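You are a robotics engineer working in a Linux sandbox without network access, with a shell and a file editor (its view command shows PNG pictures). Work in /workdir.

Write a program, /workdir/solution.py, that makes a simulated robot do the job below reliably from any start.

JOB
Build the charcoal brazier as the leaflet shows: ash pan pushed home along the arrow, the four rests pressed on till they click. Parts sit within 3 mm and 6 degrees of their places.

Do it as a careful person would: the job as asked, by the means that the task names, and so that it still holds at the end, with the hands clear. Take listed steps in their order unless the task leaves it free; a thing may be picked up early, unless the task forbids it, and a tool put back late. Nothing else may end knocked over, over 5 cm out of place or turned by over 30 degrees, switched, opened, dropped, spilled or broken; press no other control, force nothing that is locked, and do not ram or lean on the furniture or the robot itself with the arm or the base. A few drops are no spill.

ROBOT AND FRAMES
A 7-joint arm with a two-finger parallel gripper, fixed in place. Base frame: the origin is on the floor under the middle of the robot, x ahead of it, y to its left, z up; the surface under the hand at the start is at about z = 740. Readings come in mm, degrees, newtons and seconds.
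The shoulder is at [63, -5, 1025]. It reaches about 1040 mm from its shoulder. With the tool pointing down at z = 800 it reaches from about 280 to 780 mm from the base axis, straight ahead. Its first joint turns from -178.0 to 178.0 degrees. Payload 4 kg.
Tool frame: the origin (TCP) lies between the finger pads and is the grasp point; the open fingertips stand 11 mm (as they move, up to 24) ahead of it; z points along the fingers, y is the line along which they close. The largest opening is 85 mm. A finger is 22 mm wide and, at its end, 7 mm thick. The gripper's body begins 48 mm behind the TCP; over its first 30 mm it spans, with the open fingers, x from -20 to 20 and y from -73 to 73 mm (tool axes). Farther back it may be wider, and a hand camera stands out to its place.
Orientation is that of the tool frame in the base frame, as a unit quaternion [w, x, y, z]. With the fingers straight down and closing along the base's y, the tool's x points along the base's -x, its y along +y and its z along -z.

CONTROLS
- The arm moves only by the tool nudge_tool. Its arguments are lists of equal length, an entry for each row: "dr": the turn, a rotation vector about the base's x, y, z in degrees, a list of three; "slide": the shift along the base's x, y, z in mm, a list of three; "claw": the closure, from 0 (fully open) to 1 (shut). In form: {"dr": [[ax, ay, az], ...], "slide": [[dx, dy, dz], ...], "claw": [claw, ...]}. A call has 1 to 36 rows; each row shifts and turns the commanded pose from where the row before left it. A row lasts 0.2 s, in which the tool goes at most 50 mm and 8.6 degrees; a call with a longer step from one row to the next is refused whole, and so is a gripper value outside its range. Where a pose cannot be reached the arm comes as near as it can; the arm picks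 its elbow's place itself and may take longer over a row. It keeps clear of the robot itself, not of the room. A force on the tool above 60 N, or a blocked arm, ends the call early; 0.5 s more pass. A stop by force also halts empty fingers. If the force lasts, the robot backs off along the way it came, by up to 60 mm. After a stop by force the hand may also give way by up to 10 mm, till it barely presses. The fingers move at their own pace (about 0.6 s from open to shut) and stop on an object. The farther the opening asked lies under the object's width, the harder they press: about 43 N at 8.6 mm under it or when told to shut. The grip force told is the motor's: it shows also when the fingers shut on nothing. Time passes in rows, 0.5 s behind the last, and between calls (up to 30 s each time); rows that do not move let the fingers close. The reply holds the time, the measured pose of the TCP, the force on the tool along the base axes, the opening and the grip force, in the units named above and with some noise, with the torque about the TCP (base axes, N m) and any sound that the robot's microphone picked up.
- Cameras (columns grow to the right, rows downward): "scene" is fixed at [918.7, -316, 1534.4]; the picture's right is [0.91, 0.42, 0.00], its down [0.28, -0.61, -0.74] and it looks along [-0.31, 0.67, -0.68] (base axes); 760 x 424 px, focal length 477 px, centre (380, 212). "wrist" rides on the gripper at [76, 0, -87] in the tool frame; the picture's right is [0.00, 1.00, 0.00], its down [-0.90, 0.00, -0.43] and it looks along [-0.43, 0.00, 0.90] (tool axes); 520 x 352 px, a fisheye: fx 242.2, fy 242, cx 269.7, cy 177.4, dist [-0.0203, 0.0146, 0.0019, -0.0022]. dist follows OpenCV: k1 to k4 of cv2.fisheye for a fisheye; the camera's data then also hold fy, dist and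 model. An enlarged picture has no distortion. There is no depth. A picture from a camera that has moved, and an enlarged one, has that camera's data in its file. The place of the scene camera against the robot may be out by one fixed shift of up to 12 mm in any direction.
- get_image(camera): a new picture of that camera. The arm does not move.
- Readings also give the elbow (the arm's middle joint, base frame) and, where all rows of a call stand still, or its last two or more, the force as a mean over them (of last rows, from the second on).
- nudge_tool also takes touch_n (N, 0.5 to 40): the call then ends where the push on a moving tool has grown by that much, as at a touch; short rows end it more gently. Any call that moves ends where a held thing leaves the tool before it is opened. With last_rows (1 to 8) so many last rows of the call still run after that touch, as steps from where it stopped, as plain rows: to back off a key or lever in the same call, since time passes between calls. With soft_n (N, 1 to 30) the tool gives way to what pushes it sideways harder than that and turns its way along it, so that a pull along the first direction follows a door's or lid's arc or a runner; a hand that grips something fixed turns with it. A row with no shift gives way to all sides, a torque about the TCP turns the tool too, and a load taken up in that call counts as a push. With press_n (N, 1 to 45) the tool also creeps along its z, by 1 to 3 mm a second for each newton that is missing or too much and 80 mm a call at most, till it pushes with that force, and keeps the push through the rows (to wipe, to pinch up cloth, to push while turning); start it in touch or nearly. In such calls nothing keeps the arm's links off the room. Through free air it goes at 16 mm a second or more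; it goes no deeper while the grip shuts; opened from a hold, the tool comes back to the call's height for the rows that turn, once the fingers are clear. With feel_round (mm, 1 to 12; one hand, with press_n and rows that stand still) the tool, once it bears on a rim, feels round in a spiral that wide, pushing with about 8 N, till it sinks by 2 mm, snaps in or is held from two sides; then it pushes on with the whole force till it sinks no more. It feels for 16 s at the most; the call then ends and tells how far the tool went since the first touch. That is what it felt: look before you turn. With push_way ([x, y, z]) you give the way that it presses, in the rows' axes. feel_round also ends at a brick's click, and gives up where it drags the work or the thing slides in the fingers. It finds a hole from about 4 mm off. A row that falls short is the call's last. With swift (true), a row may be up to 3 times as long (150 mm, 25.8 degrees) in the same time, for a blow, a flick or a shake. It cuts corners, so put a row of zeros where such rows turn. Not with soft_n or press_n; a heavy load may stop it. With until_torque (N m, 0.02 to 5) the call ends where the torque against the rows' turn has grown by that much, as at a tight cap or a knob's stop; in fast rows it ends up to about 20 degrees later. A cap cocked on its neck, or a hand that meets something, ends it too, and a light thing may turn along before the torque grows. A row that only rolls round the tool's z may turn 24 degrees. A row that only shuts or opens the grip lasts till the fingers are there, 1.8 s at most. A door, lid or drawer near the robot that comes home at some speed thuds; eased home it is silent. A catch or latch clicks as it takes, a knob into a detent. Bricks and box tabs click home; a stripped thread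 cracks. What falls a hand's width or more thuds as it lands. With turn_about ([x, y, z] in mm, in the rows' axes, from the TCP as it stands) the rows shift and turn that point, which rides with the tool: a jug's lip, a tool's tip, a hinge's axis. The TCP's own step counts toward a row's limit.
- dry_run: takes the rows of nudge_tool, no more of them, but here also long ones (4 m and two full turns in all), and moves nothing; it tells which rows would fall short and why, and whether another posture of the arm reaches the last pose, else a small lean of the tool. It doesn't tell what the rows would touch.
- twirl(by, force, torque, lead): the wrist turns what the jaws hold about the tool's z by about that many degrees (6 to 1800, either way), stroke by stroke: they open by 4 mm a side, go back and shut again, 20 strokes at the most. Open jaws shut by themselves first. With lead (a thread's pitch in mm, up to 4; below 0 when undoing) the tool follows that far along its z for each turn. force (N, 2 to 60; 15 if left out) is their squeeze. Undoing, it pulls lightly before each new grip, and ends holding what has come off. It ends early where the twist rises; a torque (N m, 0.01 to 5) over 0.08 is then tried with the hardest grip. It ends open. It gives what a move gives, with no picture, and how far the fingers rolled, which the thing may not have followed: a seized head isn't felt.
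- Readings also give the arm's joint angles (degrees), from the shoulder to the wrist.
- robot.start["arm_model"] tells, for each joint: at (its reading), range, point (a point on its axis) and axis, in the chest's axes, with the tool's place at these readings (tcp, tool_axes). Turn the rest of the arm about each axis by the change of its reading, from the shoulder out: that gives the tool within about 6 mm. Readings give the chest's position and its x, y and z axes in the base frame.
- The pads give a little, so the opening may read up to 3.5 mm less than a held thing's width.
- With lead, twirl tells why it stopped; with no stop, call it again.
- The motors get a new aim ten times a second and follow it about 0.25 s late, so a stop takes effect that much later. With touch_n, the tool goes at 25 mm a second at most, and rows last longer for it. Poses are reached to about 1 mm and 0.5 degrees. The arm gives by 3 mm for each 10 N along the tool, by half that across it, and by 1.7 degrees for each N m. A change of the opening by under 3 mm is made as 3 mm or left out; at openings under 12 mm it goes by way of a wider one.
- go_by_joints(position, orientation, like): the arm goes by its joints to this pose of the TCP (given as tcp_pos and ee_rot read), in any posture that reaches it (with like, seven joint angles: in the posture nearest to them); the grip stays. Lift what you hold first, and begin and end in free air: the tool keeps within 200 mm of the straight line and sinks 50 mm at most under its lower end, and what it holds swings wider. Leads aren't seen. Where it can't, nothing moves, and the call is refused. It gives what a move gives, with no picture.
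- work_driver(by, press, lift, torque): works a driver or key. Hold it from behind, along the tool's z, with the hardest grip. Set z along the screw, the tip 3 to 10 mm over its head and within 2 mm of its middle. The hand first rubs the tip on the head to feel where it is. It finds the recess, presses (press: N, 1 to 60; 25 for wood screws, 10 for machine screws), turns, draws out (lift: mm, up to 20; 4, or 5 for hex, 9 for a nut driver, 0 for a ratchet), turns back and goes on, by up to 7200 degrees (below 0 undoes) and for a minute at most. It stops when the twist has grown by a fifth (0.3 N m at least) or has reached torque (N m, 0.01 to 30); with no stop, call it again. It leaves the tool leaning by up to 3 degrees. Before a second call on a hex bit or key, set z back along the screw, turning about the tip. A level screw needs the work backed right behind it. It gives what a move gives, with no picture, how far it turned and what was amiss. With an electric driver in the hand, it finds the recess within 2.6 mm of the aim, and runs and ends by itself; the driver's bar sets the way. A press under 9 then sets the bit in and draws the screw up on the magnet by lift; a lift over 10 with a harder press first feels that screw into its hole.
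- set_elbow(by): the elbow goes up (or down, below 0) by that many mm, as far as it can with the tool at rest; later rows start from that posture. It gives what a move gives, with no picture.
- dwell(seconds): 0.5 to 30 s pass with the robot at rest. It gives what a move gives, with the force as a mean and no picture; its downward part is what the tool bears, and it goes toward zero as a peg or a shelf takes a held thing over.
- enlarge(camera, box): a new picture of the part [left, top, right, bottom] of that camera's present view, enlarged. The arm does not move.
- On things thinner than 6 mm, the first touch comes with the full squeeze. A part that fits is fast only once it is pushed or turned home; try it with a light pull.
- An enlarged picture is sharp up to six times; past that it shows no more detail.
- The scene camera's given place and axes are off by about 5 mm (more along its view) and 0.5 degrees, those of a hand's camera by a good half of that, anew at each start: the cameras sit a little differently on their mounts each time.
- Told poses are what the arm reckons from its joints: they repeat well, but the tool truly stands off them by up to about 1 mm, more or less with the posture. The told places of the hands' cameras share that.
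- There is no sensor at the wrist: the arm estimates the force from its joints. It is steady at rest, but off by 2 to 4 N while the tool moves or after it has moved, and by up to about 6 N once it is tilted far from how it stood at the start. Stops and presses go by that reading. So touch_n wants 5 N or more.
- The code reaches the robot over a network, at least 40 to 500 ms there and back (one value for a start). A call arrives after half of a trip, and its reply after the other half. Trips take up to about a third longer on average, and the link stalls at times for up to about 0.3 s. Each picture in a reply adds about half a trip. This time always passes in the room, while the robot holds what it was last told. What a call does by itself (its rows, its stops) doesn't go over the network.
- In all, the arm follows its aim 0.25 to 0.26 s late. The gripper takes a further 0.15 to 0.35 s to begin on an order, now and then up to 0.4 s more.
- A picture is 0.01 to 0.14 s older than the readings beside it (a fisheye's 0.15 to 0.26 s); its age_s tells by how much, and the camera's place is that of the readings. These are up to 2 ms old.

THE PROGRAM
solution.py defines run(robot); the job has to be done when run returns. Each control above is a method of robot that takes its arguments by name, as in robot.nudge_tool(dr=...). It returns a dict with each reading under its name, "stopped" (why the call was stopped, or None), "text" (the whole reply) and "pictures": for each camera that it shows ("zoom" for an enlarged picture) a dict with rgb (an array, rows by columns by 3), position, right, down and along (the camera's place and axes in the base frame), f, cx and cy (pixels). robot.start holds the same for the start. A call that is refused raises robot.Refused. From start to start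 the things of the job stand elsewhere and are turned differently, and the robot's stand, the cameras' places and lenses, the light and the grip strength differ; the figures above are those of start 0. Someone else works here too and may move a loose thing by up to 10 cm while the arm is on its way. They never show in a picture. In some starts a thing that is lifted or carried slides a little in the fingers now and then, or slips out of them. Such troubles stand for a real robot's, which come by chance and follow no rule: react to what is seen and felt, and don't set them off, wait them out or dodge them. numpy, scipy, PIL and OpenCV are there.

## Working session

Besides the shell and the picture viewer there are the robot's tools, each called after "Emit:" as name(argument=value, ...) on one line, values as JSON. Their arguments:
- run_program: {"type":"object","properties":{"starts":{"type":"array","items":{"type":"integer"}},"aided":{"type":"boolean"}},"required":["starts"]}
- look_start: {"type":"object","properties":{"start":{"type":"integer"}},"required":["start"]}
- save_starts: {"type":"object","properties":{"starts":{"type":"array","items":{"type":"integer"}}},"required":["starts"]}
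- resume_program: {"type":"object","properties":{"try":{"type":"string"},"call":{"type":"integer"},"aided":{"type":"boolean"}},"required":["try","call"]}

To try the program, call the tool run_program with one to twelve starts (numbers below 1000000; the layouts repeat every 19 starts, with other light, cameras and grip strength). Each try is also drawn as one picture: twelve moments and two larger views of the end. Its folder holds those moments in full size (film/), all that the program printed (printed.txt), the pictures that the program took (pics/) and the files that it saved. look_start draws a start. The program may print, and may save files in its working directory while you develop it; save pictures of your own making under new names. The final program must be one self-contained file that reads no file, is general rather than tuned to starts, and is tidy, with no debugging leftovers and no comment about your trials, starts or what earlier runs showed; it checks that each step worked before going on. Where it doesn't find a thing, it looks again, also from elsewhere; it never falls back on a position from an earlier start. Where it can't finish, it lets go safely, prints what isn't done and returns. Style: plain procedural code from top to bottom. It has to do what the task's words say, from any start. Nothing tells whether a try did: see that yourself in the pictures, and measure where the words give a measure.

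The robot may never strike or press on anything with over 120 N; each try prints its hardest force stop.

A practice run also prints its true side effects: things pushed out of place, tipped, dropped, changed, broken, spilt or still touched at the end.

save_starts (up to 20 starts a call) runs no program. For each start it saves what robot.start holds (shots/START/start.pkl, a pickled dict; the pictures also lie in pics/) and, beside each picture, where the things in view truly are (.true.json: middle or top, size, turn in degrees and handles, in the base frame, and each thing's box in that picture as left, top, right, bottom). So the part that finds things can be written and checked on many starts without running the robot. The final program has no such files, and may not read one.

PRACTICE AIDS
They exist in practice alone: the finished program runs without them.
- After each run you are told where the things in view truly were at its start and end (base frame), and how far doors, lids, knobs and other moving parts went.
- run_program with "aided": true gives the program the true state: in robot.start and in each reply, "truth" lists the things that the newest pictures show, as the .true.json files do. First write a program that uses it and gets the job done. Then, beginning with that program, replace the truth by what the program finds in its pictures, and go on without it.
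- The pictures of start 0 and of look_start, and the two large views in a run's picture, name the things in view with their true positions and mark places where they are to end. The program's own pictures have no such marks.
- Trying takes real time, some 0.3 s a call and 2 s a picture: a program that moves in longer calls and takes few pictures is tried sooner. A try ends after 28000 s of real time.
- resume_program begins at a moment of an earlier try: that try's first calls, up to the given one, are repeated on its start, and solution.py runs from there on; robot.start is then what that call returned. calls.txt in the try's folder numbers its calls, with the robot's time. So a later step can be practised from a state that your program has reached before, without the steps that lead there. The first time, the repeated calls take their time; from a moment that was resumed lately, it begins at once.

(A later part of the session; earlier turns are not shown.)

View /tmp/m.png

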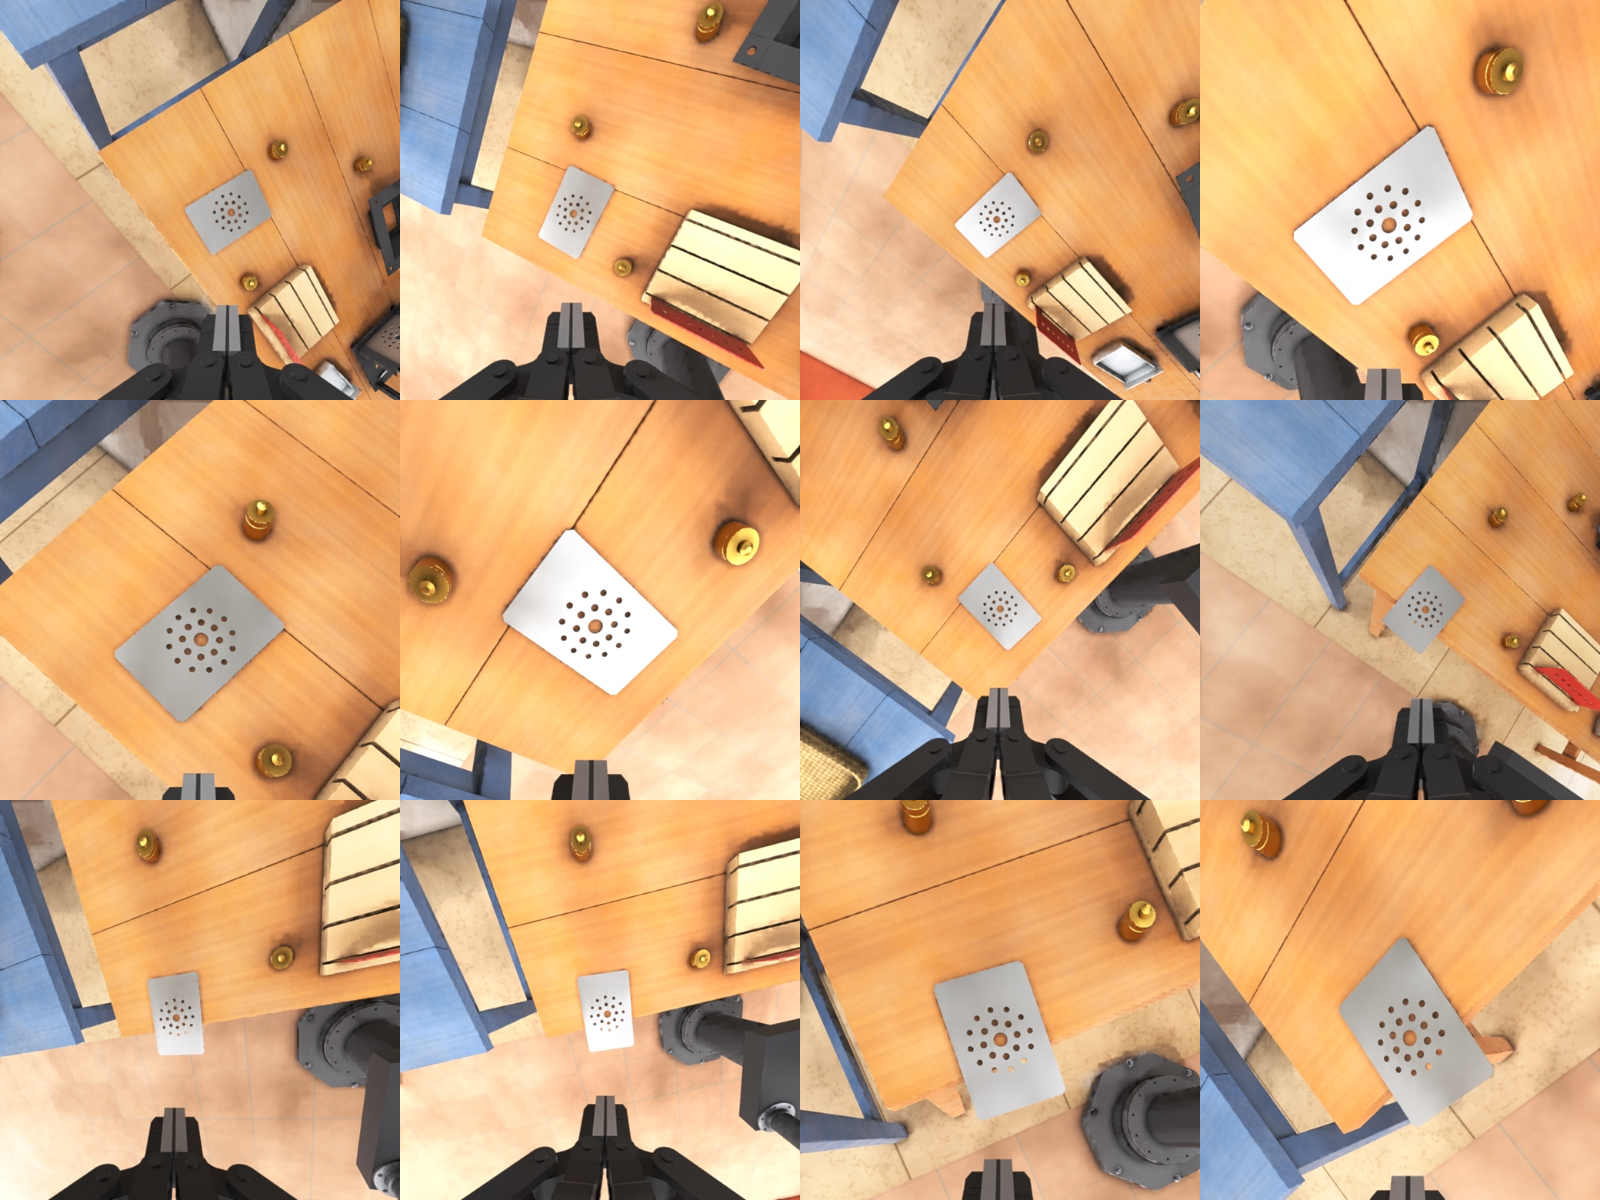

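View /tmp/n.png

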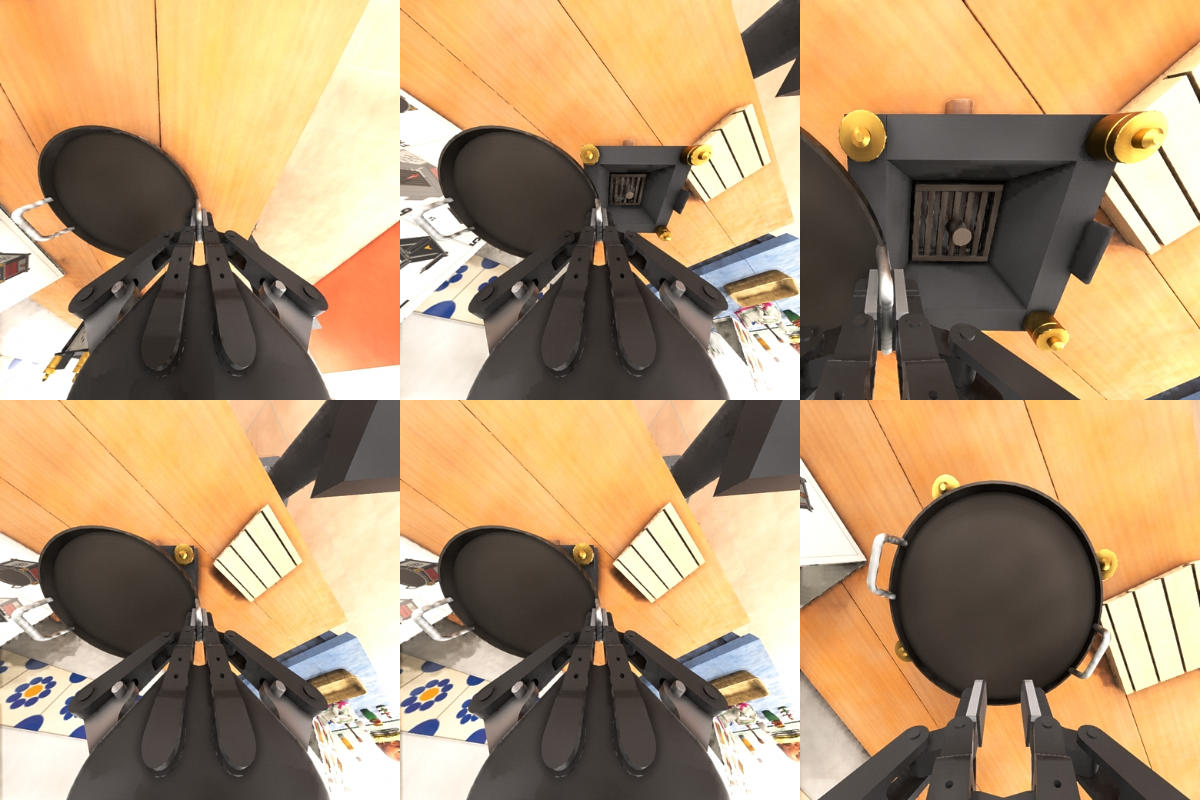

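View /workdir/runs/076_start189/film/08_571s.png

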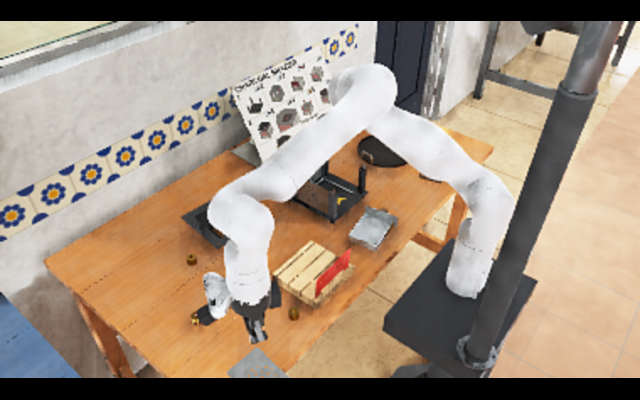

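```bash
cd /workdir; python - <<'EOF'
import cv2,numpy as np
d='runs/076_start189/'
cv2.imwrite('/tmp/m.png',np.hstack([cv2.resize(cv2.imread(d+'pics/%03d_zoom.png'%k),(360,360)) for k in (312,316,328,331)]))
EOF
cmp solution.py runs/076_start192/solution.py && cmp solution.py runs/075_start182/solution.py && echo same; grep -c -E "DEV WRAPPER|pickle|open\(" solution.py
```

```text
same
0
```

View /tmp/m.png

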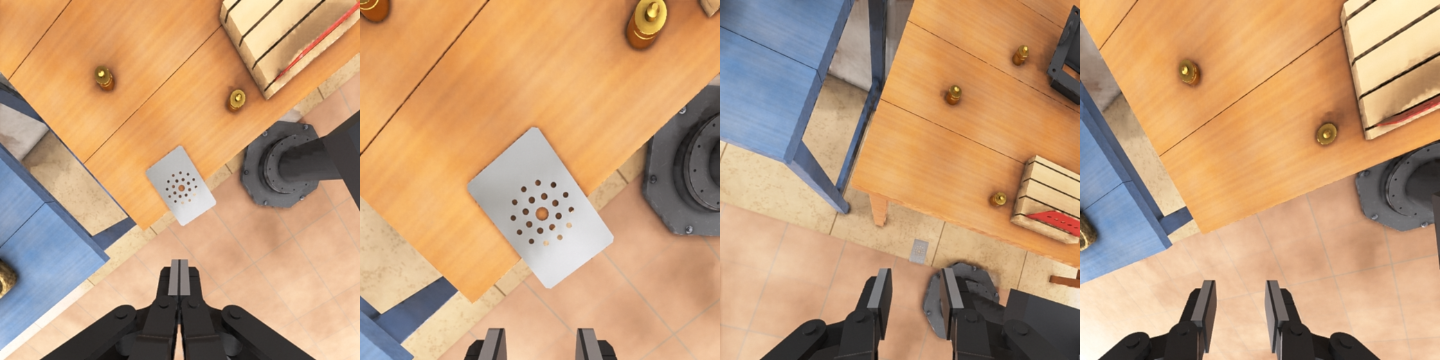

